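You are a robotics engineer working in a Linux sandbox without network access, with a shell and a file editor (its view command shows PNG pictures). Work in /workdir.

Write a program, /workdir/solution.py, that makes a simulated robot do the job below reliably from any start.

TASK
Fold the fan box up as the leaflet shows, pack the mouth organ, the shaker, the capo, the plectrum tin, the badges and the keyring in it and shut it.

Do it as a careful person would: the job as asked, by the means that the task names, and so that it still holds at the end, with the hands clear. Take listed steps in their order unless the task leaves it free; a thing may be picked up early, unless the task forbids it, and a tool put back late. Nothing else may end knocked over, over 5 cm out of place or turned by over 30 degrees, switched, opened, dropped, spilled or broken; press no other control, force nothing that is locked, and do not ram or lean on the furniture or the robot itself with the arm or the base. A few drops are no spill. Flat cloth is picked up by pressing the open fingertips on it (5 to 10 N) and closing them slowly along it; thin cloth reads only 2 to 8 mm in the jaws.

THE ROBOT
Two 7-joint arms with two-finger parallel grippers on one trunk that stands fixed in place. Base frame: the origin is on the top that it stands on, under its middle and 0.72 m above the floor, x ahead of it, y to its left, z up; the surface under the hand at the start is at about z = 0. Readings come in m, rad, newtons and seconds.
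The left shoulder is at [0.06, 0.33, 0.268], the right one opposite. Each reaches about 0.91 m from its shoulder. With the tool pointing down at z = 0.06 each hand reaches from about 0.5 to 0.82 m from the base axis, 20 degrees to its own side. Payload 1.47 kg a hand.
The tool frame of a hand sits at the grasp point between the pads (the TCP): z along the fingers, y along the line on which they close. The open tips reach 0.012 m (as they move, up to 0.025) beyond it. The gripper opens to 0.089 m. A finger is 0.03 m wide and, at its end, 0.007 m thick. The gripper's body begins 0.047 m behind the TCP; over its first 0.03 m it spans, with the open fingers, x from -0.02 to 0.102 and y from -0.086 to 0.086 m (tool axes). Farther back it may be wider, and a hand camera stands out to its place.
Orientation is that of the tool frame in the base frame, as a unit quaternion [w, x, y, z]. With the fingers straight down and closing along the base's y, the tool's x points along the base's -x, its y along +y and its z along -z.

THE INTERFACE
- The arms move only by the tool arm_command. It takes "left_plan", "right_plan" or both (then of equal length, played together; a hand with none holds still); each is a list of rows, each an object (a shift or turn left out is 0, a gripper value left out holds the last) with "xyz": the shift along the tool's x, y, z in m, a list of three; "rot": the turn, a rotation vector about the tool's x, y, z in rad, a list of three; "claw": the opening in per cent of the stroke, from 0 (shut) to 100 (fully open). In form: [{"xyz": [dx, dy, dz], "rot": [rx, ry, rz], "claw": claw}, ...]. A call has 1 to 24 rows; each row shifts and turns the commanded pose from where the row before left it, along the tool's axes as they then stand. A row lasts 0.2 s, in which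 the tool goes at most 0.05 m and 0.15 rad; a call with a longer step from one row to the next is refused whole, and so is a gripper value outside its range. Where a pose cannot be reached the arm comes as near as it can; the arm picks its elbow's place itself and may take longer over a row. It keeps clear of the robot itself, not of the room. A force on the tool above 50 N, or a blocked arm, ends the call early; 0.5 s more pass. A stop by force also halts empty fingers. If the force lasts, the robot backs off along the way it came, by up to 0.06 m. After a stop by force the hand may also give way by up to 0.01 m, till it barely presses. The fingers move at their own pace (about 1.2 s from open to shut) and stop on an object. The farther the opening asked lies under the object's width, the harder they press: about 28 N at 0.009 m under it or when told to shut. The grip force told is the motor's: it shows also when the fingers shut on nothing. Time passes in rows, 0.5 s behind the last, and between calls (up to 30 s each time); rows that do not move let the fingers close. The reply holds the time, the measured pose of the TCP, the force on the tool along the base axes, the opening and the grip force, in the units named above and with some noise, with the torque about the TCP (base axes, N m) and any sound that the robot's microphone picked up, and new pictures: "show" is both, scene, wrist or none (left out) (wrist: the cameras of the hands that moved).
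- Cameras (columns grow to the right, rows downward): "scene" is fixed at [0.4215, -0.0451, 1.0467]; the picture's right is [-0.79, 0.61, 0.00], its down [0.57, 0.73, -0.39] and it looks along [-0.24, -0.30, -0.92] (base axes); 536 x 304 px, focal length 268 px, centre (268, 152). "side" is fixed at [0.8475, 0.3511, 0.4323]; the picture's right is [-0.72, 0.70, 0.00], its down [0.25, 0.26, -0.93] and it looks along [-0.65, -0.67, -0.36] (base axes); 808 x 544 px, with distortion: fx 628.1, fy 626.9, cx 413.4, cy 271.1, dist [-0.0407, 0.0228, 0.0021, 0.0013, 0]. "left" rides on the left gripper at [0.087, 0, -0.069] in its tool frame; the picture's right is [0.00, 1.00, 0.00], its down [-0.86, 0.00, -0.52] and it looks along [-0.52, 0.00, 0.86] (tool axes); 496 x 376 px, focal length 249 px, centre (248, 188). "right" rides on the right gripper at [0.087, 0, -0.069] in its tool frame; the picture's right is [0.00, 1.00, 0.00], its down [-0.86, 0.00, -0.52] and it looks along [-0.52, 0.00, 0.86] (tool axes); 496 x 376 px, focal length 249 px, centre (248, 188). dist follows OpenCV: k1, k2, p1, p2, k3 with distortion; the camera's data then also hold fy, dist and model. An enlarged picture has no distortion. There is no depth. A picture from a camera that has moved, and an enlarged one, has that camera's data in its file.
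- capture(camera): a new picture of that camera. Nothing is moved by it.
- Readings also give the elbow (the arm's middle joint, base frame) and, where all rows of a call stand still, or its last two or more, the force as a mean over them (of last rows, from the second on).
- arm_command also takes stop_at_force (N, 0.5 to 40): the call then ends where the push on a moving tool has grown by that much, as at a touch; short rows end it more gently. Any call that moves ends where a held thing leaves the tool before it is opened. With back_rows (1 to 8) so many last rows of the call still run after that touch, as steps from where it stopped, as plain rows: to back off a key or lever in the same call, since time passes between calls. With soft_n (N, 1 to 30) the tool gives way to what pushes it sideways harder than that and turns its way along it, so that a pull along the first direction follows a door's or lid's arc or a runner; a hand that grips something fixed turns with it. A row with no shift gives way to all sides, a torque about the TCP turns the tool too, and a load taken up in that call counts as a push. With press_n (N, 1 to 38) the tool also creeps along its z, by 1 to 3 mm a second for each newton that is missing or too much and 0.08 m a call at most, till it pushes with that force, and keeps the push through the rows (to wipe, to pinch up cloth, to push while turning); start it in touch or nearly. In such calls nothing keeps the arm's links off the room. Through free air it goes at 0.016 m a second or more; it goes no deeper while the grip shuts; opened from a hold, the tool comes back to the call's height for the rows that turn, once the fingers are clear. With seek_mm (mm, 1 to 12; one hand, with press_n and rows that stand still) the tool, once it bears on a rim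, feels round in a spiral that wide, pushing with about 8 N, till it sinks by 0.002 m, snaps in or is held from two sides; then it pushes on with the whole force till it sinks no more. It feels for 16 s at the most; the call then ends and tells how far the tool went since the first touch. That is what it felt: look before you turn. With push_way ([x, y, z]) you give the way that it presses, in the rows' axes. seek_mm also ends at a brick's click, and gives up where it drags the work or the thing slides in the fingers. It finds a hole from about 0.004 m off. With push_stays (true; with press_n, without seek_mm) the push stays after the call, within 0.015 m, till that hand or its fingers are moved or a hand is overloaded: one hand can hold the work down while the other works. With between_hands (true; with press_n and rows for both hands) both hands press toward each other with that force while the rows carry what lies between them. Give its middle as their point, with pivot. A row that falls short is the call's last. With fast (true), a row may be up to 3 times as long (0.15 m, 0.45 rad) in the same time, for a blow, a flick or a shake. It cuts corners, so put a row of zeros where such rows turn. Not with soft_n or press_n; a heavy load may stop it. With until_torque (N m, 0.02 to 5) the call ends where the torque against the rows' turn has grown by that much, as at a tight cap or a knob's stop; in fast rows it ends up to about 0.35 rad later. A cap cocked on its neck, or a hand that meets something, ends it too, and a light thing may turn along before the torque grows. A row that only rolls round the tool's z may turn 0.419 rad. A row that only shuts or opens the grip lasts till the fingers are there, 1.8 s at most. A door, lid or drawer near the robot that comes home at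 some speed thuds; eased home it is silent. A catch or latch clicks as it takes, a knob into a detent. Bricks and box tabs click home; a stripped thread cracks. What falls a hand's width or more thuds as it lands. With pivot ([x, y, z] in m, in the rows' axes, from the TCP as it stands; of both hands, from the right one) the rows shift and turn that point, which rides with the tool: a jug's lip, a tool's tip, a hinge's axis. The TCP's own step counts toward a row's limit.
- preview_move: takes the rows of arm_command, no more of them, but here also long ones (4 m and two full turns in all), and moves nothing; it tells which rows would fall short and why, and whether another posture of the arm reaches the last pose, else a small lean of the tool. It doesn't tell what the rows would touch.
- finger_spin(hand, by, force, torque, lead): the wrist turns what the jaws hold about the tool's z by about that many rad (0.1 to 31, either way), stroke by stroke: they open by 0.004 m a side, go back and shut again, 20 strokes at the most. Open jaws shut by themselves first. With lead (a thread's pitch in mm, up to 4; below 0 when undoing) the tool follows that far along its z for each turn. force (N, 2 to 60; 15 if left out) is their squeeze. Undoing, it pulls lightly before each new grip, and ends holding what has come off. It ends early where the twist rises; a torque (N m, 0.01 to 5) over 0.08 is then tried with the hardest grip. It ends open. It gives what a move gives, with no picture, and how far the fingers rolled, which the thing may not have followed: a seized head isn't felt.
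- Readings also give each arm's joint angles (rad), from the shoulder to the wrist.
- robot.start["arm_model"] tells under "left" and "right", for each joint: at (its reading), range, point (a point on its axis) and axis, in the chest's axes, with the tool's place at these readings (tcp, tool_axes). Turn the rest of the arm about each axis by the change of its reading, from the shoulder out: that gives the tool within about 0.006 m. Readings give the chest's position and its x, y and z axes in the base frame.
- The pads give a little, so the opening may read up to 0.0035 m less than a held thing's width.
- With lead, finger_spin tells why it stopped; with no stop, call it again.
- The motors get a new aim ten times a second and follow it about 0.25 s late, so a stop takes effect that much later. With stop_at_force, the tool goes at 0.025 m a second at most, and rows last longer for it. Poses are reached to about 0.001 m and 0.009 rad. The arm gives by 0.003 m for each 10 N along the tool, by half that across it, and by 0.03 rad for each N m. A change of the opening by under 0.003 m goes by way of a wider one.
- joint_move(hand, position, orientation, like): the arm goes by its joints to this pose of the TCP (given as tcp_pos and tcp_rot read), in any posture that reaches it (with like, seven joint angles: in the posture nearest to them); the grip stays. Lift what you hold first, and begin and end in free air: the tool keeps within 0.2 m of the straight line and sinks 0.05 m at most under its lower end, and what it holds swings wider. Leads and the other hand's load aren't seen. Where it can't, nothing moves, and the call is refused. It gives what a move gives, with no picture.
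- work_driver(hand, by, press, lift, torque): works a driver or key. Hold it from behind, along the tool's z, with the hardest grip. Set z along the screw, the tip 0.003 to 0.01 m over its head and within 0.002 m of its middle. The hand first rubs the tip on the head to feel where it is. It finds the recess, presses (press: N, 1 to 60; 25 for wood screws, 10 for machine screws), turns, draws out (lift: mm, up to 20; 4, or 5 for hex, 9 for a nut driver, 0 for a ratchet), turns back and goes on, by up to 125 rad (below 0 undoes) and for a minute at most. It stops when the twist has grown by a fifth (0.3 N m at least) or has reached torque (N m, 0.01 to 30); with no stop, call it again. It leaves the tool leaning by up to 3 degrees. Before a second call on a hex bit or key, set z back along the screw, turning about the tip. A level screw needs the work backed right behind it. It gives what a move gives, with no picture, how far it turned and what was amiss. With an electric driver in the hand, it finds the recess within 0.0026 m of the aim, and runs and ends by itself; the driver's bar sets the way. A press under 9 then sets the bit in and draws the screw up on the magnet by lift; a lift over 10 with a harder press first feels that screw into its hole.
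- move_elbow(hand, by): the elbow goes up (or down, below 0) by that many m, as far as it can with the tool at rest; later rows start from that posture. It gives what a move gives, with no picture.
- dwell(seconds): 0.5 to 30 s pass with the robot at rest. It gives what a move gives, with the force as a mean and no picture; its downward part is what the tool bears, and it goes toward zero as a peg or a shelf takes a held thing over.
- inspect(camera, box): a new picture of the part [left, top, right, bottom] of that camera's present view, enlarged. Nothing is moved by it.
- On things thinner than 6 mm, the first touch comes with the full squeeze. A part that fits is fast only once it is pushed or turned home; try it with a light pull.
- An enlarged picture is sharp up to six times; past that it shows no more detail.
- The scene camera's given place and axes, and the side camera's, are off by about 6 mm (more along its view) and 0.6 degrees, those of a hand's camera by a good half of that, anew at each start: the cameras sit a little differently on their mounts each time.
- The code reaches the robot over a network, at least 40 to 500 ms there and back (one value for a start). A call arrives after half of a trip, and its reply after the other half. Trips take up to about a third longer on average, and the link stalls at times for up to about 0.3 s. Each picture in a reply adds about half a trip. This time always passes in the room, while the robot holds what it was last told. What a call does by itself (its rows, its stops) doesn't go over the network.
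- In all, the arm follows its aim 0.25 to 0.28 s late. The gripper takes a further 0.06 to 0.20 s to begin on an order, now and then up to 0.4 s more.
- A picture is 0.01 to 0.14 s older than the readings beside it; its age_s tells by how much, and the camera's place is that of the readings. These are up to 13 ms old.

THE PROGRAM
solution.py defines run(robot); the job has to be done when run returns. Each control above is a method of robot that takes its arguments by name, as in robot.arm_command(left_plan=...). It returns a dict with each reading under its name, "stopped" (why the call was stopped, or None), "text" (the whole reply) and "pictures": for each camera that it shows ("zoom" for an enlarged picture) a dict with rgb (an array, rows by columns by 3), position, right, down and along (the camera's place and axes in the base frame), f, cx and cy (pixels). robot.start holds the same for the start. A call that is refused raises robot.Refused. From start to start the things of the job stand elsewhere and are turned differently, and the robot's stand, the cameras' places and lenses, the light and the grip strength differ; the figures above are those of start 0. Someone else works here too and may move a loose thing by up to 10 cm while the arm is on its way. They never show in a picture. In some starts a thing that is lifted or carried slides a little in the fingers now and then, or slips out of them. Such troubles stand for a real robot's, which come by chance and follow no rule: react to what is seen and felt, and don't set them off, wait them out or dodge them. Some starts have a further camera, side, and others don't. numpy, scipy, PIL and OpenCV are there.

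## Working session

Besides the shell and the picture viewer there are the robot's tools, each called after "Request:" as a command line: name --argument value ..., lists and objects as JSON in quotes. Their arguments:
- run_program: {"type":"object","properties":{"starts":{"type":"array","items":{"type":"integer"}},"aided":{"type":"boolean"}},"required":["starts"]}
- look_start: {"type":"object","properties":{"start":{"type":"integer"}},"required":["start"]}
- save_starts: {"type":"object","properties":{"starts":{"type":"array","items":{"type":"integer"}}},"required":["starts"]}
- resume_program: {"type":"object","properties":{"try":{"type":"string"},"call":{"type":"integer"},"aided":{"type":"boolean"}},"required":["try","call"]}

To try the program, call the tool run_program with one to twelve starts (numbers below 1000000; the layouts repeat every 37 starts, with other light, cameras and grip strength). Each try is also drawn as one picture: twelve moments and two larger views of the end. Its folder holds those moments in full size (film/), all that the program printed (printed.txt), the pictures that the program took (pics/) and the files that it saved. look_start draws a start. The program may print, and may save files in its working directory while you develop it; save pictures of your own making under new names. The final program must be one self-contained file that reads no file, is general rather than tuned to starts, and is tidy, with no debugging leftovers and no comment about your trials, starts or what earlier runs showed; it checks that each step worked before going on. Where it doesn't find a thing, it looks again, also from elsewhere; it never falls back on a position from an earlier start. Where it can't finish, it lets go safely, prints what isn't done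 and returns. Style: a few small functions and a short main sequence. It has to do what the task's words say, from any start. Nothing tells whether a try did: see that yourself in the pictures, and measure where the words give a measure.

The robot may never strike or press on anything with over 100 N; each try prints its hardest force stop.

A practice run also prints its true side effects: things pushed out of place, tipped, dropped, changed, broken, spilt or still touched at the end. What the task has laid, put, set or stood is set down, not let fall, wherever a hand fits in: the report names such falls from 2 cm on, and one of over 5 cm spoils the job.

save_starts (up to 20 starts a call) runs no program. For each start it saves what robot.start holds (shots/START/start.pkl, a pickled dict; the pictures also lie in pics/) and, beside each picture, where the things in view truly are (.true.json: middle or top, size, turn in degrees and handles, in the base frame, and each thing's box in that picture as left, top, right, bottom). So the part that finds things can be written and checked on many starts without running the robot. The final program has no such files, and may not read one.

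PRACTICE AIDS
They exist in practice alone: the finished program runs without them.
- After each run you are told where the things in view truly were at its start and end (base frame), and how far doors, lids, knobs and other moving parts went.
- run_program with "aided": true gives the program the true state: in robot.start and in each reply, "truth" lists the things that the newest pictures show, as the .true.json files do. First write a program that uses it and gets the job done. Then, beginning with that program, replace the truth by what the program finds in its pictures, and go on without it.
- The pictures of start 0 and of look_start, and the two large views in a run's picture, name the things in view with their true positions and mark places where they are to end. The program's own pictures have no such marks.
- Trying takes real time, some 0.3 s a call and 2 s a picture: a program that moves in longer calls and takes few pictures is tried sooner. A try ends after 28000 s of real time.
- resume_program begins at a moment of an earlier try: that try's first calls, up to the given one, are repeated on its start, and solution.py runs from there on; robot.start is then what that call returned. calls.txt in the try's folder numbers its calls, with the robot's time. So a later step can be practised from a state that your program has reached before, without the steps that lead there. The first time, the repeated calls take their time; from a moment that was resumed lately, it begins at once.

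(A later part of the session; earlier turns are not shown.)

```bash
cd /workdir && wc -l dev/{core,card,see,desk,bench,fold,pack,shut,main}.py && cat dev/core.py dev/card.py
```

```text
  445 dev/core.py
  118 dev/card.py
  149 dev/see.py
  125 dev/desk.py
  216 dev/bench.py
  277 dev/fold.py
  125 dev/pack.py
   58 dev/shut.py
   88 dev/main.py
 1601 total
"""Folds the fan box as its leaflet shows, packs the six gifts in it and shuts it.

The hand cameras fit a jointed model of the box to its edges before and after every step. One hand holds
the card down while the other folds, and the box is slid to where both arms have room for the next step.
"""
import re
from collections import namedtuple
from contextlib import contextmanager, suppress
from functools import partial
from itertools import product

import cv2
import numpy as np
from scipy.optimize import least_squares
from scipy.spatial.distance import cdist
from scipy.spatial.transform import Rotation

HANDS = ('left', 'right')
X, Y, Z = np.eye(3)
OPEN = 0.0888
Pose = namedtuple('Pose', 'p R o')


class Trouble(Exception):
    """A step that could not be done."""


# ---------------------------------------------------------------- geometry

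def unit(v):
    return np.asarray(v, float) / np.linalg.norm(v)


def turn(axis, degrees):
    return Rotation.from_rotvec(unit(axis) * np.radians(degrees)).as_matrix()


def rotvec(R):
    return Rotation.from_matrix(R).as_rotvec()


def sin(degrees):
    return np.sin(np.radians(degrees))


def cos(degrees):
    return np.cos(np.radians(degrees))


def down(camera_side, lean_to=X, lean=0):
    """Fingers down, the hand camera on the given side, the hand leaning toward lean_to."""
    R = np.column_stack([unit(camera_side), np.cross(-Z, unit(camera_side)), -Z])
    return turn(np.cross(Z, lean_to), lean) @ R


def tip(o):
    """How far the fingertips reach beyond the TCP at opening o."""
    return np.sqrt(0.055 ** 2 - (o / 2 - 0.009) ** 2) - 0.02974


def tips_at(point, R, o=0.0, pad=None):
    """The pose with the lowest fingertip corner at the point's height. The middle between the
    tips lies over the point or, with pad, the gripping edge of the finger on that side."""
    side = 0 if pad is None else np.sign(R[:, 1] @ pad)
    p = point - R @ [0, side * o / 2, tip(o)]
    p[2] = point[2] - (R[2, 2] * tip(o) - abs(R[2, 0]) * 0.014 - abs(R[2, 1]) * (o / 2 + 0.006))
    return Pose(p, R, o)


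def lower_tip(pose):
    return pose.p + pose.R @ [0, -np.sign(pose.R[2, 1]) * pose.o / 2, tip(pose.o)]


def tilt(pose):
    return 1 + pose.R[2, 2]


def moved(pose, by):
    return pose._replace(p=pose.p + by)


def lifted(pose, z=0.15):
    """The pose drawn back along the fingers to a height at which the hand travels."""
    return pose._replace(p=pose.p + pose.R[:, 2] * max(0, z - pose.p[2]) / pose.R[2, 2])


class Frame:
    """A place and a turn on the desk."""

    def __init__(self, x, y, yaw):
        self.c, self.yaw, self.R = np.array([x, y, 0.0]), yaw, turn(Z, yaw)

    def point(self, p):
        return np.asarray(p) @ self.R.T + self.c

    def local(self, p):
        return (np.asarray(p) - self.c) @ self.R

    def pose(self, pose):
        return Pose(self.point(pose.p), self.R @ pose.R, pose.o)

    def toward(self, goal, count):
        """Frames on the way from this one to the goal, both included."""
        turned = (goal.yaw - self.yaw + 180) % 360 - 180
        return [Frame(*(self.c + (goal.c - self.c) * t)[:2], self.yaw + turned * t) for t in np.linspace(0, 1, count)]


# ---------------------------------------------------------------- arm model

class ArmModel:
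    """Kinematics of one arm and balls that enclose it, for many postures at once."""

    def __init__(self, start, hand):
        model, chest = start['arm_model'][hand], np.array(start['chest position'])
        self.q0, (self.low, self.high) = np.array(model['at']), np.array(model['range']).T
        self.points, self.axes = np.array(model['point']) + chest, np.array([unit(a) for a in model['axis']])
        self.tcp, self.R0 = np.array(model['tcp']) + chest, np.array(model['tool_axes']).T
        self.cross = np.array([np.cross(a, np.eye(3)).T for a in self.axes])
        self.foot = self.points[0] * [1, 1, 0]

    def forward(self, q):
        R, t = np.tile(np.eye(3), (len(q), 1, 1)), np.zeros((len(q), 3))
        points, axes = [], []
        for point, axis, K, a in zip(self.points, self.axes, self.cross, (q - self.q0).T[:, :, None, None]):
            points.append(R @ point + t)
            axes.append(R @ axis)
            R = R @ (np.eye(3) + np.sin(a) * K + (1 - np.cos(a)) * (K @ K))
            t = points[-1] - R @ point
        return R @ self.tcp + t, R @ self.R0, np.stack(points, 1), np.stack(axes, 1)

    def natural(self, p, R):
        """Elbow-up postures near the given poses, from which to solve."""
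        wrist = p - 0.2 * R[:, :, 2] - self.foot
        q = np.tile([0, 0.2, 0, 2.0, 0, 0.9, 0], (len(p), 1))
        q[:, 0] = np.sign(self.axes[0, 2]) * np.arctan2(wrist[:, 1], wrist[:, 0])
        _, now, _, axes = self.forward(q)
        d = now.transpose(0, 2, 1) @ R
        q[:, 6] = np.arctan2(d[:, 1, 0] - d[:, 0, 1], d[:, 0, 0] + d[:, 1, 1]) * np.sign(axes[0, 6] @ now[0, :, 2])
        return np.clip(q, self.low, self.high)

    def solve(self, p, R, q, rounds):
        """Postures for the poses, and how much room each has to its limits (below 0: not reached)."""
        for _ in range(rounds):
            x, now, points, axes = self.forward(q)
            d = R @ now.transpose(0, 2, 1)
            w = (d - d.transpose(0, 2, 1))[:, [2, 0, 1], [1, 2, 0]]
            twice_sin = np.linalg.norm(w, axis=1) + 1e-12
            error = np.hstack([p - x, 0.3 * w * (np.arctan2(twice_sin, np.trace(d, 0, 1, 2) - 1) / twice_sin)[:, None]])
            size = np.linalg.norm(error, axis=1, keepdims=True)
            J = np.concatenate([np.cross(axes, x[:, None] - points), 0.3 * axes], 2)
            JJ = J.transpose(0, 2, 1) @ J
            step = J @ np.linalg.solve(JJ + 1e-4 * np.eye(6), (error * np.minimum(1, 0.15 / (size + 1e-9)))[..., None])
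            q = np.clip(q + step[..., 0], self.low, self.high)
        to_limit = np.minimum(q - self.low, self.high - q).min(1)
        room = np.minimum(0.2 * (to_limit - 0.04), np.sqrt(np.linalg.eigvalsh(JJ)[:, 0].clip(0)) - 0.025)
        return q, np.where(size[:, 0] < 0.001, room, -0.02 - size[:, 0])

    def balls(self, q, o):
        """Centres and radii; those of the hand come first."""
        x, R, points, _ = self.forward(q)
        local = np.tile(HAND[:, :3], (len(q), 1, 1))
        local[:, :4, 1] += np.outer(o, [0.5, -0.5, 0.37, -0.37])
        shoulder, elbow, wrist = points[:, 1], points[:, 3], points[:, 5]
        arm = [wrist + (elbow - wrist) * t for t in (0, 0.25, 0.5, 0.75, 1)]
        arm += [elbow + (shoulder - elbow) * t for t in (0.33, 0.67)]
        centres = np.concatenate([x[:, None] + local @ R.transpose(0, 2, 1), np.stack(arm, 1)], 1)
        return centres, np.r_[HAND[:, 3], 0.07, 0.065, 0.06, 0.07, 0.085, 0.08, 0.08]

    def column(self, shoulder):
        return np.array([[*self.foot[:2], z, r] for z, r in ((0.02, 0.065), (0.08, 0.06), (0.14, 0.06), (0.2, 0.07), (0.27, shoulder))])


HAND = np.array([[0, 0.005, 0, 0.018], [0, -0.005, 0, 0.018], [0, 0.03, -0.05, 0.025], [0, -0.03, -0.05, 0.025],
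                 [0, 0.022, -0.08, 0.035], [0, -0.022, -0.08, 0.035], [0.087, 0, -0.069, 0.026], [-0.045, 0, -0.1, 0.026],
                 [0, 0, -0.125, 0.048], [0, 0, -0.17, 0.047], [0, 0, -0.215, 0.048], [0, 0, -0.26, 0.052]])
MAST = np.array([[0, 0, 0.03, 0.06], [0, 0, 0.08, 0.055], [0.05, 0, 0.11, 0.035]]
                + [[0.03 - 0.2 * (z - 0.12), 0, z, 0.028] for z in np.arange(0.15, 0.8, 0.04)])


def gap(centres, radii, others, other_radii):
    """The least distance between the others and each set of balls (the last axis but one of centres)."""
    d = (cdist(centres.reshape(-1, 3), others.reshape(-1, 3)) - other_radii).min(1)
    return (d.reshape(centres.shape[:-1]) - radii).min(-1)


Plan = namedtuple('Plan', 'hand index q room')
DETOURS = np.array(sorted(([a, b, 0, c, 0, 0, 0] for a in (0, -0.3, 0.3, -0.7, 0.7) for b in (0, -0.3, -0.7) for c in (0, -0.4, 0.4)),
                          key=np.linalg.norm))


class Planner:
    """Chooses among ways of doing a move the one that leaves the arms most room."""

    def __init__(self, start):
        self.arms = {hand: ArmModel(start, hand) for hand in HANDS}
        self.things = np.zeros((0, 4))

    @staticmethod
    def worth(room):
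        """The first millimetres of room count most; beyond a finger's width, more counts little."""
        return 3 * np.minimum(room, 0.012) + np.minimum(room, 0.035) + 0.02 * room

    def clearance(self, hand, q, o):
        """How far the arm in these postures stays from the robot's fixed parts and from things; also its balls."""
        arm, n = self.arms[hand], len(HAND) + 1
        fixed, own = np.vstack([MAST, self.arms[other_hand(hand)].column(0.133), self.things]), arm.column(0.095)
        centres, radii = arm.balls(q, o)
        return np.minimum(gap(centres, radii, fixed[:, :3], fixed[:, 3]), gap(centres[:, :n], radii[:n], own[:, :3], own[:, 3])), centres, radii

    def rate(self, hand, paths):
        """For equally long lists of poses: first postures, room, and the balls along each."""
        arm, count = self.arms[hand], len(paths[0])
        p, R, o = (np.array(v) for v in zip(*(pose for path in paths for pose in path)))
        first, _ = arm.solve(p[::count], R[::count], arm.natural(p[::count], R[::count]), 12)
        q, room = arm.solve(p, R, np.repeat(first, count, 0), 10)
        clear, centres, radii = self.clearance(hand, q, o)
        return first, np.minimum(room, clear).reshape(-1, count).min(1), centres.reshape(len(paths), count, -1, 3), radii

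    def alone(self, paths, costs=0.0, hands=HANDS):
        best = []
        for hand in hands:
            q, room, _, _ = self.rate(hand, paths)
            score = self.worth(room) - costs
            best.append((score.max(), Plan(hand, score.argmax(), q[score.argmax()], room[score.argmax()])))
        return max(best, key=lambda b: b[0])[1]

    def together(self, work, hold, costs=0.0, shared=1):
        """The best working path for one hand with a holding path for the other; costs[work, hold].
        The holding hand is in the last shared poses of its path during the work. Stretched arms give way
        under load, so a long reach counts as little room."""
        best, costs = [], costs + np.zeros((len(work), len(hold)))
        for hand in HANDS:
            (qw, room_w, balls_w, radii), (qh, room_h, balls_h, _) = self.rate(hand, work), self.rate(other_hand(hand), hold)
            reach_w, reach_h = (np.linalg.norm(balls[:, -1, 0, :2] - self.arms[h].foot[:2], axis=1)
                                for balls, h in ((balls_w, hand), (balls_h, other_hand(hand))))
            room = np.minimum.outer(np.minimum(room_w, 0.32 - reach_w / 2), np.minimum(room_h, 0.32 - reach_h / 2))
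            for i in np.flatnonzero(room.max(1) > 0):
                j = (room[i] > 0) & (costs[i] < 1)
                between = gap(balls_h[j, -shared:], radii, balls_w[i], np.tile(radii, balls_w.shape[1]))
                room[i, j] = np.minimum(room[i, j], between.min(1))
            room[costs >= 1] = -1
            score = self.worth(room) - costs
            i, j = np.unravel_index(score.argmax(), score.shape)
            best.append((score[i, j], Plan(hand, i, qw[i], room[i, j]), Plan(other_hand(hand), j, qh[j], room[i, j])))
        return max(best, key=lambda b: b[0])[1:]


def other_hand(hand):
    return HANDS[hand == 'left']


# ---------------------------------------------------------------- moving

class Arms:
    """Moves the hands through poses in the base frame and keeps the newest readings."""

    def __init__(self, robot):
        self.robot, self.reading, self.planner = robot, robot.start, Planner(robot.start)
        self.aim = {hand: self.pose(hand) for hand in HANDS}
        self.height, self.parked, self.heard = 0.15, set(), []

    def call(self, control, **arguments):
        try:
            reply = getattr(self.robot, control)(**arguments)
        except self.robot.Refused as refusal:
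            raise Trouble('%s was refused (%s)' % (control, refusal))
        if 'left_tcp_pos' in reply:
            self.reading = reply
        self.heard += re.findall(r'\w+', ' '.join(re.findall(r'heard: (.*)', reply['text'])))
        return reply

    def pose(self, hand):
        w, x, y, z = self.reading[hand + '_tcp_rot']
        return Pose(np.array(self.reading[hand + '_tcp_pos']), Rotation.from_quat([x, y, z, w]).as_matrix(),
                    self.reading[hand + '_opening'])

    def force(self, hand):
        return np.array(self.reading.get(hand + '_mean force', self.reading[hand + '_wrist_force']))

    def joints(self, hand):
        return np.array(self.reading[hand + '_joint angles'])

    def balls(self, hand):
        centres, radii = self.planner.arms[hand].balls(self.joints(hand)[None], [self.pose(hand).o])
        return np.c_[centres[0], radii]

    def to_shoulder(self, hand):
        return unit((self.planner.arms[hand].foot - self.aim[hand].p) * [1, 1, 0])

    def rows(self, hand, poses, step, rest):
        rows, ends, now = [], [], self.aim[hand]
        for pose in poses:
            w = rotvec(now.R.T @ pose.R)
            n = max(1, int(np.ceil(max(np.linalg.norm(pose.p - now.p) / step, np.linalg.norm(w) / 0.13) - 1e-6)))
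            part, shift = Rotation.from_rotvec(w / n).as_matrix(), (pose.p - now.p) / n
            for _ in range(n):
                rows.append({'xyz': (now.R.T @ shift).tolist(), 'rot': (w / n).tolist()})
                if pose.o is not None and pose.o != now.o:
                    rows[-1]['claw'] = float(np.clip(100 * pose.o / OPEN, 0, 100))
                now = Pose(now.p + shift, now.R @ part, now.o if pose.o is None else pose.o)
                ends.append(now)
        return rows + [{'xyz': [0, 0, 0]}] * rest, ends + [now] * rest

    def move(self, hand, poses, step=0.03, rest=0, carrying=False, **options):
        """Goes through the poses; returns why it stopped early, if it did."""
        self.parked.discard(hand)
        other, (rows, ends) = other_hand(hand), self.rows(hand, [poses] if isinstance(poses, Pose) else poses, step, rest)
        while rows:
            holding = self.force(other)[2]
            reply = self.call('arm_command', **{hand + '_plan': rows[:24]}, **options)
            self.aim[hand], why = ends[:24][-1], reply['stopped']
            if not why and 'short by' not in reply['text']:
                rows, ends = rows[24:], ends[24:]
                continue
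            self.aim[hand] = self.pose(hand)._replace(o=None)
            if carrying or 'left the tool' not in (why or ''):
                return why or 'fell short'
            if holding > 8 and self.force(other)[2] < 4:
                self.hold_again(other)
            row = re.search(r'row (\d+)', why)
            rows, ends = self.rows(hand, ends[int(row.group(1)) - 1 if row else len(ends[:24]) - 1:], step, 0)

    def hold_again(self, hand):
        """A stop makes both hands give way; this takes one back to where it pressed."""
        pressing, self.aim[hand] = self.aim[hand], self.pose(hand)._replace(o=self.aim[hand].o)
        self.go(hand, pressing, step=0.0025, rest=1)

    def go(self, hand, poses, **options):
        """A move that has to reach its end."""
        why = self.move(hand, poses, **options)
        if why:
            raise Trouble('the %s hand was stopped (%s)' % (hand, why))

    def shift(self, hand, by, **options):
        self.go(hand, moved(self.aim[hand], by), **options)

    def lower(self, hand, pose):
        """Comes down to the pose, feeling for anything that may be in the way."""
        self.go(hand, lifted(pose, self.height - 0.04))
        self.go(hand, pose, stop_at_force=8)

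    def settle(self, hand, pose):
        """Goes to a pose in free air and takes up the small error with which it is reached."""
        self.go(hand, pose, rest=3)
        self.aim[hand] = self.pose(hand)._replace(o=self.aim[hand].o)

    def follow(self, hand, poses, along):
        """Goes from pose to pose and makes up for how far the arm gives in the direction along."""
        lag = 0.0
        for pose in poses:
            self.go(hand, moved(pose, lag * along), step=0.01, rest=2)
            lag = np.clip(lag + along @ (pose.p - self.pose(hand).p), -0.012, 0.012)
            if np.linalg.norm(self.force(hand)) > 28:
                raise Trouble('the card jams under the %s hand' % hand)

    def press(self, hand, pose, push):
        """Sets the fingertips down at the pose and leaves them pushing with the force push."""
        self.settle(hand, lifted(pose, pose.p[2] + 0.008))
        idle, give = self.force(hand), pose.R @ np.diag([0.0002, 0.0002, 0.0003]) @ pose.R.T
        self.go(hand, [pose, moved(pose, give @ push - self.to_shoulder(hand) * push[2] * 0.0001)], step=0.0025, rest=2)
        for _ in range(10):
            missing = push + self.force(hand) - idle
            if np.linalg.norm(missing) < 2.5 - 0.08 * push[2]:
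                return
            self.shift(hand, np.clip(give @ missing, -0.005, 0.005), step=0.0025, rest=2)
        raise Trouble('the %s hand finds no hold on the card' % hand)

    def grip(self, hand, o):
        self.call('arm_command', **{hand + '_plan': [{'claw': float(np.clip(100 * o / OPEN, 0, 100))}]})
        self.aim[hand] = self.aim[hand]._replace(o=o)
        return self.reading[hand + '_opening']

    def shut(self, hand):
        if self.grip(hand, 0) > 0.002:
            raise Trouble('the %s hand has caught the card' % hand)

    @contextmanager
    def pinching(self, hand, release):
        """Holds the card between the fingers and lets go again, come what may."""
        try:
            if self.grip(hand, 0) < 0.0012:
                raise Trouble('the %s hand missed the card' % hand)
            yield
        finally:
            self.grip(hand, release)

    def rise(self, hand):
        """Lets go and draws the hand back along its fingers, or else straight up, to the height of travel."""
        if self.reading[hand + '_finger_force'] > 5 and self.pose(hand).o > 0.002:
            self.grip(hand, self.pose(hand).o + 0.012)
        if self.aim[hand].p[2] < self.height - 0.012 and self.move(hand, lifted(self.aim[hand], self.height), step=0.04):
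            self.move(hand, moved(self.aim[hand], max(0, self.height - self.aim[hand].p[2]) * Z))

    def route(self, hand, q):
        """Postures through which the arm gets to q, above the box and clear of the other arm; none if there is no way."""
        arm, now, other = self.planner.arms[hand], self.joints(hand), self.balls(other_hand(hand))
        vias = np.clip((now + q) / 2 + DETOURS, arm.low, arm.high)
        ways = np.vstack([np.linspace(now, vias, 12), np.linspace(vias, q, 12)]).reshape(-1, 7)
        clear, centres, radii = self.planner.clearance(hand, ways, np.full(len(ways), self.pose(hand).o))
        over_box = (centres[..., 2] - radii)[:, :len(HAND)].min(1) - self.height + 0.07
        gaps = np.array([gap(centres, radii, other[:, :3], other[:, 3]), clear + 0.01, over_box]).reshape(3, -1, len(vias))
        needed = np.minimum(gaps[:, [0, -1], :1].min(1) - 0.003, 0.015)
        for k in np.flatnonzero((gaps.min(1) > needed).all(0)):
            return [vias[k], q] if k else [q]
        return []

    def swing(self, hand, pose, q):
        """By the joints, through free air, to the pose in the posture q."""
        route = self.route(hand, q)
        if not route:
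            raise Trouble('the %s arm finds no way' % hand)
        self.parked.discard(hand)
        for like in route:
            p, R = pose[:2] if like is q else (v[0] for v in self.planner.arms[hand].forward(like[None])[:2])
            x, y, z, w = Rotation.from_matrix(R).as_quat().tolist()
            why = self.call('joint_move', hand=hand, position=p.tolist(), orientation=[w, x, y, z], like=like.tolist())['stopped']
            self.aim[hand] = self.pose(hand)._replace(o=None) if why else Pose(p, R, self.aim[hand].o)
            if why:
                raise Trouble('the %s hand was stopped (%s)' % (hand, why))

    def park(self, hand):
        if hand not in self.parked:
            side = 1 if hand == 'left' else -1
            arm, p = self.planner.arms[hand], np.array([[0.33, side * 0.48, 0.36]])
            R = down(turn(Z, side * 27) @ X)[None]
            like, _ = arm.solve(p, R, arm.natural(p, R), 14)
            self.rise(hand)
            like[0, 6] = self.joints(hand)[6].clip(-2.8, 2.8)
            self.swing(hand, Pose(p[0], arm.forward(like)[1][0], None), like[0])
            self.parked.add(hand)

    def travel(self, hand, pose, q, other_holds=False):
        """Brings the hand to a pose in free air, in a posture like q and with the pose's opening."""
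        (q,), _ = self.planner.arms[hand].solve(pose.p[None], pose.R[None], q[None], 4)
        other = self.balls(other_hand(hand))
        self.rise(hand)
        taken = gap(*self.planner.arms[hand].balls(q[None], [OPEN]), other[:, :3], other[:, 3]) < 0.015
        if not other_holds and (taken or not self.route(hand, q)):
            self.park(other_hand(hand))
        self.swing(hand, pose, q)
        if pose.o is not None and pose.o != self.aim[hand].o:
            self.grip(hand, pose.o)

    def over(self, plan, pose, other_holds=False):
        self.travel(plan.hand, lifted(pose, self.height), plan.q, other_holds)


# ---------------------------------------------------------------- the box

CARD = 0.003
Panel = namedtuple('Panel', 'parent hinge out corners')


def blank():
    """The panels of the flat box; x runs to its right and y from the floor to the lid."""
    def panel(parent, corners):
        corners = np.c_[np.array(corners), np.zeros(len(corners))]
        out = unit(np.cross(Z, corners[-1] - corners[0]))
        return Panel(parent, (corners[0] + corners[-1]) / 2, out * np.sign(out @ (corners[1] - corners[0])), corners)

    def strip(parent, near, far, half, far_half=None):
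        return panel(parent, [(half, near), (far_half or half, far), (-(far_half or half), far), (-half, near)])
    panels = {'floor': strip(None, -0.0915, 0.0915, 0.0965), 'front wall': strip('floor', -0.0915, -0.1425, 0.0965),
              'rim': strip('front wall', -0.1425, -0.149, 0.092), 'inner wall': strip('rim', -0.149, -0.197, 0.092),
              'back wall': strip('floor', 0.0915, 0.1425, 0.0965), 'lid': strip('back wall', 0.1425, 0.3156, 0.0925),
              'flap': strip('lid', 0.3156, 0.358, 0.087, 0.076)}
    side = np.array([(0.0965, -0.088), (0.1475, -0.088), (0.1475, 0.088), (0.0965, 0.088)])
    ear = np.array([(0.145, 0.088), (0.145, 0.126), (0.1355, 0.1465), (0.0995, 0.1465), (0.0995, 0.088)])
    wing = np.array([(0.0925, 0.1495), (0.113, 0.16), (0.124, 0.175), (0.135, 0.196), (0.135, 0.292), (0.0925, 0.3085)])
    for name, sx in (('right', 1), ('left', -1)):
        panels[name + ' side'] = panel('floor', side * (sx, 1))
        panels[name + ' front ear'] = panel(name + ' side', ear * (sx, -1))
        panels[name + ' back ear'] = panel(name + ' side', ear * (sx, 1))
        panels[name + ' wing'] = panel('lid', wing * (sx, 1))
    return panels


def borders(corners):
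    """The two ends and the outward normal of each edge of a convex panel."""
    ends = np.roll(corners, -1, 0)
    normals = np.array([unit(np.cross(Z, d)) for d in ends - corners])
    return corners, ends, normals * np.sign(np.sum(normals * (corners - corners.mean(0)), 1))[:, None]


def edge_marks(spacing=0.008):
    """Points along the edges of all flat panels, the outward normals there, and their panels' numbers."""
    marks = [(a + (b - a) * t, normal, k) for k, edges in enumerate(BORDERS) for a, b, normal in zip(*edges)
             for count in [int(np.linalg.norm(b - a) / spacing)] for t in (np.arange(count) + 0.5) / max(count, 1)]
    return [np.array(column) for column in zip(*marks)]


def face_marks(spacing=0.015):
    """Points all over the flat panels, and their panels' numbers."""
    points = grid(np.arange(-0.141, 0.15, spacing), np.arange(-0.19, 0.36, spacing)).reshape(-1, 3)
    panel, index = np.nonzero([on_panel(points, k) for k in range(len(PANELS))])
    return points[index], panel


def on_panel(points, k):
    corners, _, normals = BORDERS[k]
    return (points @ normals.T < np.sum(corners * normals, 1)).all(-1)


def hangs_on(name, others):
    return name is not None and (name in others or hangs_on(PANELS[name].parent, others))


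def grid(xs, ys, z=0.0):
    return np.stack(np.broadcast_arrays(xs[:, None], ys[None], z), -1)


PANELS = blank()
NAMES = list(PANELS)
BORDERS = [borders(panel.corners) for panel in PANELS.values()]
EDGES, NORMALS, EDGE_PANEL = edge_marks()
ON_CREASE = np.any([on_panel(EDGES + 0.001 * NORMALS, k) for k in range(len(PANELS))], 0)
FACES, FACE_PANEL = face_marks()
LOCKED = {'front wall': 90, 'rim': 85, 'inner wall': 95, 'right side': 90, 'left side': 90, 'right front ear': 90, 'left front ear': 90}


class Box(Frame):
    """Where the box stands, and by how many degrees each panel is folded."""

    def __init__(self, x, y, yaw, angles=None):
        super().__init__(x, y, yaw)
        self.angles = angles or dict.fromkeys(NAMES, 0.0)
        creases = Rotation.from_rotvec([np.cross(p.out, Z) * np.radians(self.angles[n]) for n, p in PANELS.items()])
        placed = {None: (self.R, self.c + Z * CARD / 2)}
        for (name, panel), crease in zip(PANELS.items(), creases.as_matrix()):
            R, t = placed[panel.parent]
            placed[name] = R @ crease, t + R @ (panel.hinge - crease @ panel.hinge)
        self.turns, self.shifts = (np.array(v) for v in zip(*(placed[name] for name in NAMES)))

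    def __getitem__(self, name):
        return self.angles[name]

    def rolled(self):
        """Whether the front wall stands, as it does only with the inner wall rolled over the ears."""
        return self['front wall'] > 82

    def at(self, frame):
        return Box(*frame.c[:2], frame.yaw, self.angles)

    def folded(self, angles):
        return Box(*self.c[:2], self.yaw, {**self.angles, **angles})

    def placed(self, points, panels):
        """Where points of the flat blank have come to."""
        return np.einsum('nij,nj->ni', self.turns[panels], points) + self.shifts[panels]

    def points(self):
        return np.vstack([self.placed(FACES, FACE_PANEL), self.placed(EDGES, EDGE_PANEL)])

    def face_hit(self, eye, rays):
        """The number of the panel whose face each ray meets first; -1 for a cut edge or no card."""
        first, depth = np.full(len(rays), -1), np.full(len(rays), np.inf)
        for k, (R, t) in enumerate(zip(self.turns, self.shifts)):
            start, along = (eye - t) @ R, rays @ R
            for side, result in ((1, k), (-1, -1)):
                s = (side * np.sign(start[2]) * CARD / 2 - start[2]) / (along[:, 2] + 1e-12)
                hit = on_panel(start + s[:, None] * along, k) & (s > 0) & (s < depth)
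                first[hit], depth[hit] = result, s[hit]
        return first
```

```bash
cd /workdir && cat dev/bench.py dev/main.py
```

```text
# ---------------------------------------------------------------- looking and making room

LENS = np.array([0.087, 0, -0.069])
ROOM, LEAST_ROOM = 0.015, 0.007
Step = namedtuple('Step', 'name panel plan act done choices', defaults=((),))


class Job:
    """Ways for the working hand, each a list of strokes, poses for the holding hand, and what speaks against each pair."""

    def __init__(self, ways, holds=(), costs=0.0):
        self.ways, self.holds, self.costs = ways, holds, costs + np.zeros((len(ways), max(len(holds), 1)))


def view_poses(target, eye, o=None):
    """Poses of a hand whose camera looks from eye, clear of the fingers, at the target."""
    ray = unit(target - eye)
    aim = Rotation.from_rotvec(np.cross(ray, Z)).as_matrix()
    turns = [aim @ down(side, -side, 22) for side in (turn(Z, heading) @ X for heading in range(0, 360, 30))]
    return [Pose(eye - R @ LENS, R, o) for R in turns]


def alone(poses):
    return [[pose._replace(o=OPEN)] for pose in poses]


class Bench:
    """The robot at the desk, with what it knows of the desk, the box and the gifts."""

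    def __init__(self, robot):
        self.arms, self.box, self.desk, self.places = Arms(robot), Box(0, 0, 0), None, {}
        self.planner, self.pressed = self.arms.planner, set()
        self.lenses = {hand: Lens(np.zeros(6), np.zeros(2)) for hand in HANDS}

    def picture(self, hand):
        robot = [MAST] + [part for h in HANDS for part in (self.arms.balls(h), self.planner.arms[h].column(0.07))]
        return View(self.arms.call('capture', camera=hand)['pictures'][hand], self.lenses[hand], np.vstack(robot))

    def view_from_above(self, target, height, hands=HANDS):
        poses = [pose for d in (0, 0.06) for pose in view_poses(target, target + [d, 0, height], OPEN)]
        plan = self.planner.alone(alone(poses), np.repeat([0, 0.005], 12), hands)
        self.arms.travel(plan.hand, poses[plan.index], plan.q)
        return self.picture(plan.hand)

    def overview(self, x):
        views = []
        for hand, side in zip(HANDS, (1, -1)):
            views += [self.view_from_above(np.array([x, side * y, 0]), 0.5, [hand]) for y in (0.58, 0.33, 0.05)]
            self.arms.park(hand)
        return views

    def views_of_box(self, avoid=()):
        """One picture from either hand, with the box lengthwise in it, and turned away from the views to avoid."""
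        middle = self.box.points().mean(0) * [1, 1, 0]
        above = np.array([max(middle[0], 0.2), middle[1], self.arms.height + 0.18])
        sides = [[pose for d in (0, 0.08) for pose in view_poses(middle, above + [d, y, 0])] for y in (0.14, -0.14)]
        costs = [np.array([0.01 * abs(pose.R[:, 1] @ self.box.R[:, 0]) + 0.02 * tilt(pose) for pose in poses]) for poses in sides]
        for view, poses, cost in zip(avoid, sides, costs):
            cost += [0.01 * pose.R[:, 1] @ view.picture['right'] for pose in poses]
        plans = self.planner.together(*map(alone, sides), np.add.outer(*costs))
        for hand in HANDS:
            self.arms.rise(hand)
        for plan, poses in zip(plans, sides):
            self.arms.travel(plan.hand, poses[plan.index], plan.q)
        return [self.picture(plan.hand) for plan in plans]

    def survey(self):
        """Finds the flat box, learns from it how the cameras sit and tint, and maps the desk."""
        for hand in HANDS:
            self.arms.shift(hand, (0.38 - self.arms.aim[hand].p[2]) * Z, step=0.04)
        for hand in HANDS:
            self.arms.park(hand)
        views = []
        for x in (0.28, 0.4, 0.2):
            views += self.overview(x)
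            self.box = find_box(views, self.box)
            if agreement(views, self.box, 6) > 0.6:
                break
        else:
            raise Trouble('the flat box is not to be seen')
        self.arms.height = 0.2
        near = self.views_of_box()
        views += near + self.views_of_box(near)
        self.box = fit(views, self.box, mounts=[lens.mount for lens in self.lenses.values()], reaches=(12, 8, 4, 2, 2))
        for lens in self.lenses.values():
            lens.cast[:] = colour_cast([view for view in views if view.lens is lens], self.box)
        self.desk = Desk(views, self.box)
        self.know(self.box)

    def know(self, box):
        self.box, self.arms.height = box, max(0.15, box.points()[:, 2].max() + 0.07)
        self.planner.things = np.vstack([self.desk.sheet_balls, self.desk.board_balls])

    def look(self, choices=()):
        """Finds the box again: first where it ought to be, then anywhere in view, then all over the desk."""
        views = self.views_of_box()
        box = find_folds(views, self.box, choices)
        for wide in (False, True):
            if agreement(views, box) < 0.6:
                views = views + self.overview(0.3) if wide else views
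                box = max(box, find_folds(views, find_box(views, self.box), choices), key=partial(support, views))
        if agreement(views, box) < 0.45:
            raise Trouble('the box is not to be seen')
        self.know(box)

    def check(self, hand, reach):
        """Makes sure that the box is still where it was."""
        if agreement([self.picture(hand)], self.box, reach) < 0.35:
            raise Trouble('the box has been moved')

    def approach(self, plan, pose, other_holds=False):
        """Brings the hand down to the pose, with a look at the box before and after."""
        self.arms.over(plan, pose, other_holds)
        self.check(plan.hand, 5)
        self.arms.lower(plan.hand, pose)
        self.check(plan.hand, 10)

    def plan(self, job, frame):
        """The working and the holding hand's plans for a job, were the box at this frame."""
        paths = [[frame.pose(pose) for pose in outline(way)] for way in job.ways]
        costs = np.array([0.03 * tilt(path[1]) + self.at_brink(path[2]) for path in paths])
        if not job.holds:
            return self.planner.alone(paths, costs + job.costs[:, 0]), None
        holds = [frame.pose(pose) for pose in job.holds]
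        loose = self.desk.depth(self.desk.top, [pose.p for pose in holds]) < 0.025
        awry = np.array([0.03 * tilt(pose) + 0.025 * abs(pose.R[2, 1]) for pose in holds])
        return self.planner.together(paths, [[lifted(pose), pose] for pose in holds], job.costs + np.add.outer(costs, loose + awry))

    def at_brink(self, pose):
        """Whether a fingertip that is set on the desk might catch on its edge."""
        return bool(lower_tip(pose)[2] < 0.012 and -0.02 < self.desk.depth(self.desk.top, lower_tip(pose)) < 0.025)

    def leeway(self, frame):
        """How far the box at this frame is from tipping off the desk, from other things, and from the robot's feet."""
        points = frame.point(self.box.local(self.box.points()[::3]))
        corners = self.desk.depth(self.desk.top, frame.point(PANELS['floor'].corners))
        middles = self.desk.depth(self.desk.top, [frame.c, points.mean(0)])
        feet = cdist(points[:, :2], [(0, 0)] + [arm.foot[:2] for arm in self.planner.arms.values()]).min(0) - (0.045, 0.065, 0.065)
        return np.array([min(corners.min() + 0.04, middles.min() - 0.045), -self.desk.depth(self.desk.taken, points).max() - 0.012, feet.min()])

    def station(self, steps, patience):
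        """The place to which the box can be slid that leaves the arms most room for all these steps, and that room."""
        grips, now = slide_grips(self.box), np.minimum(self.leeway(self.box) - (0.003, 0.003, 0.015), 0)
        frames = [Frame(x, y, self.box.yaw + turned) for x in np.arange(0.18, 0.41, 0.02) for y in np.arange(-0.28, 0.29, 0.04)
                  for turned in (range(-110, 111, 10) if walls(self.box) else [0])]
        focus = np.mean([PANELS[step.panel].hinge for step in steps], 0) * 0.7
        frames.sort(key=lambda f: np.linalg.norm((f.point(focus) - 0.35 * X) * (1, 0.5, 0)) + 0.3 * apart(f, self.box))
        tried = []
        for frame in frames:
            if any(apart(frame, other) < 0.045 - room for room, other in tried) or self.leeway(frame).min() < 0:
                continue
            if all((self.leeway(between) >= now).all() for between in self.box.toward(frame, 9)[1:-1]):
                room = 1.0
                for plan in [step.plan for step in steps] + [lambda bench, goal: plan_slide(bench, grips, goal)]:
                    room = min(room, plan(self, frame)[0].room) if room > 0 else room
                tried.append((max(room, 0), frame))
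                if room > 0.02 or len(tried) > patience:
                    break
        return max(tried, key=lambda t: t[0], default=(0, None))

    def make_room(self, steps, room):
        """Slides the box to where there is more room for the first step, if it can be also for the next ones; tells whether it did."""
        for some, patience, needed in ((steps[:3], 15, ROOM), (steps[:1], 60, max(room + 0.004, LEAST_ROOM))):
            better, goal = self.station(some, patience)
            if better > needed:
                slide(self, slide_grips(self.box), goal)
                return True
        if room < LEAST_ROOM:
            raise Trouble('there is no place at which the arms have room for the %s' % steps[0].name)
        return False


def apart(frame, other):
    return np.linalg.norm(frame.c - other.c) + 0.003 * abs(frame.yaw - other.yaw)


def outline(way):
    """The few poses by which a way, a list of strokes, is judged."""
    return [lifted(way[0][0])] + [pose for stroke in way for pose in stroke[::max(1, (len(stroke) - 1) // 4)]]


def walls(box):
    """The walls that stand upright enough to be taken hold of."""
    return [name for name in ('right side', 'left side', 'front wall') if box[name] > (82 if name == 'front wall' else 70)]


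def wall_grips(names):
    return [Pose(PANELS[name].hinge - 0.003 * (name == 'front wall') * out + 0.052 * Z, turn(out, slant) @ down(camera * np.cross(Z, out)), 0.05)
            for name in names for out in [PANELS[name].out] for camera in (1, -1) for slant in (0, -20, 20)]


def slide_grips(box):
    """The box is moved by a wall or, while it has none, by fingertips pressed on the blank near its middle."""
    return wall_grips(walls(box)) or holds([(x, y) for x in (0, -0.06, 0.06) for y in (0.06, 0.0)], box.local(box.c + X), np.ones((1, 3)))


def plan_slide(bench, grips, goal):
    paths = [[frame.pose(grip) for frame in bench.box.toward(goal, 13)] for grip in grips]
    costs = np.array([0.03 * tilt(grip) + 0.1 * np.linalg.norm(grip.p - 0.06 * Y) * (grip.o == 0) for grip in grips])
    plan = bench.planner.alone([outline([path]) for path in paths], costs)
    return plan, paths[plan.index]


def slide(bench, grips, goal):
    arms, (plan, path) = bench.arms, plan_slide(bench, grips, goal)
    arms.park(other_hand(plan.hand))
    bench.approach(plan, lifted(path[0], 0.04))
    if walls(bench.box):
        with arms.pinching(plan.hand, path[0].o):
            arms.go(plan.hand, [pose._replace(o=0) for pose in path[1:]])
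    else:
        arms.press(plan.hand, path[0], -10 * Z)
        arms.shift(plan.hand, goal.c - bench.box.c, step=0.008)
    bench.box = bench.box.at(goal)


# ---------------------------------------------------------------- the job

def fold(name, job, act, least, choices=None):
    """The step that is done once the named panel stands at the least angle."""
    return Step(name, name, lambda bench, frame: bench.plan(job, frame), lambda bench: act(bench, job, name),
                lambda bench: bench.box[name] > least, choices or [angles(name, 0, 130)])


def flap(name, width, along, inside, least):
    ears = [ear for ear, panel in PANELS.items() if panel.parent == name]
    choices = [crossed(angles(name, 0, 130), [dict.fromkeys(ears, angle) for angle in (0, -20, -40)[:len(ears) + 1]])]
    return fold(name, scoop_job(name, width, along, inside, round_crease(0, 96, width - 0.008)), scoop, least, choices)


def ear_choices(name):
    return [crossed(angles(name, -50, 110, 8), angles(PANELS[name].parent, 74, 94, 10))]


def once_more(name, job, act, least):
    """The step in which a panel that has sprung back a little is pressed again."""
    return fold(name, job, act, least)._replace(done=lambda bench: name in bench.pressed and bench.box[name] > least)


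def stages():
    """The steps in the leaflet's order; within a stage the order is free. The gifts are gone through again before the lid."""
    def both(panel):
        return ['right ' + panel, 'left ' + panel]
    rolls = [{'rim': rim, 'inner wall': inner} for rim, inner in ((0, 0), (15, 0), (50, 0), (45, 60), (85, 95))]
    fronts = [crossed(angles('front wall', 0, 96), rolls)]
    lids = crossed(angles('back wall', 0, 90, 10), crossed(angles('lid', 0, 90, 10), [{'flap': 45}]))
    backs = [lids + [{'back wall': 89, 'lid': 92, 'flap': angle} for angle in (60, 88)], angles('flap', 20, 110)]
    front = scoop_job('front wall', 0.1055, (0,), (0.15, 0.2), round_crease(0, 96, 0.098, 0.078), 0.085, 48)
    packing = [Step(item.name, 'floor', partial(plan_pack, item), partial(pack, item), partial(is_packed, item=item), None) for item in ITEMS]
    ways = tuck_ways(), swing_ways()
    return [[flap(name, 0.051, (-0.05, 0, 0.05), (0.115, 0.14), 80) for name in both('side')],
            *([fold(name, ear_job(name), fold_ear, 68, ear_choices(name)) for name in both(ear)] for ear in ('front ear', 'back ear')),
            [fold('front wall', front, partial(scoop, newtons=14), 28, fronts)],
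            [fold('inner wall', curl_job(), curl, 0, fronts)._replace(done=lambda bench: bench.box['rim'] + bench.box['inner wall'] > 33)],
            [once_more(name, square_job(name), square, 80) for name in both('side')],
            [fold('front wall', lock_job(), lock, 0, fronts)._replace(
                name='tabs', done=lambda bench: bench.box.rolled() and bench.arms.heard.count('click') >= 2)],
            [once_more(name, ear_job(name, 65, 166, (0.01, 0.04), np.vstack([RIM, standing(LOCKED)])), press_ear, 80) for name in both('back ear')],
            [flap(name, 0.0425, (-0.014, 0.016, 0.046), (0.085, 0.115), 86) for name in both('wing')],
            [flap('flap', 0.0425, (-0.03, 0, 0.03), (0.115, 0.14), 28)],
            [fold('back wall', back_job(), raise_back, 18, backs)],
            *([step] for step in packing),
            packing,
            [Step('lid', 'floor', partial(plan_shut, *ways), partial(shut, *ways),
                  lambda bench: 'lid' in bench.pressed and min(bench.box[name] for name in ('back wall', 'lid', 'flap')) > 78, backs)]]


def work_through(bench, stage, later):
    """Does a step of the stage, or makes room for one, and looks at what came of it, till all are done."""
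    trouble, unseen = 'the card does not stay', None
    for _ in range(6 + 3 * len(stage)):
        try:
            if unseen is not None:
                bench.look(unseen)
            rooms = sorted(((step.plan(bench, bench.box)[0].room, step) for step in stage if not step.done(bench)), key=lambda r: -r[0])
            if not rooms:
                return
            (room, step), unseen = rooms[0], ()
            room *= bench.leeway(bench.box)[0] > -0.01
            if room > ROOM or not bench.make_room([step for _, step in rooms] + later, room):
                unseen = step.choices
                step.act(bench)
        except Trouble as error:
            trouble = error
            for hand in HANDS:
                with suppress(Trouble):
                    bench.arms.park(hand)
    raise Trouble(trouble)


def run(robot):
    bench, todo = Bench(robot), stages()
    try:
        bench.survey()
        while todo:
            work_through(bench, todo[0], sum(todo[1:], []))
            todo.pop(0)
    except Trouble as trouble:
        print('Stopped, because %s. Not done: %s.' % (trouble, ', '.join(dict.fromkeys(step.name for step in sum(todo, [])))))
    for hand in HANDS:
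        with suppress(Trouble):
            bench.arms.rise(hand)
```

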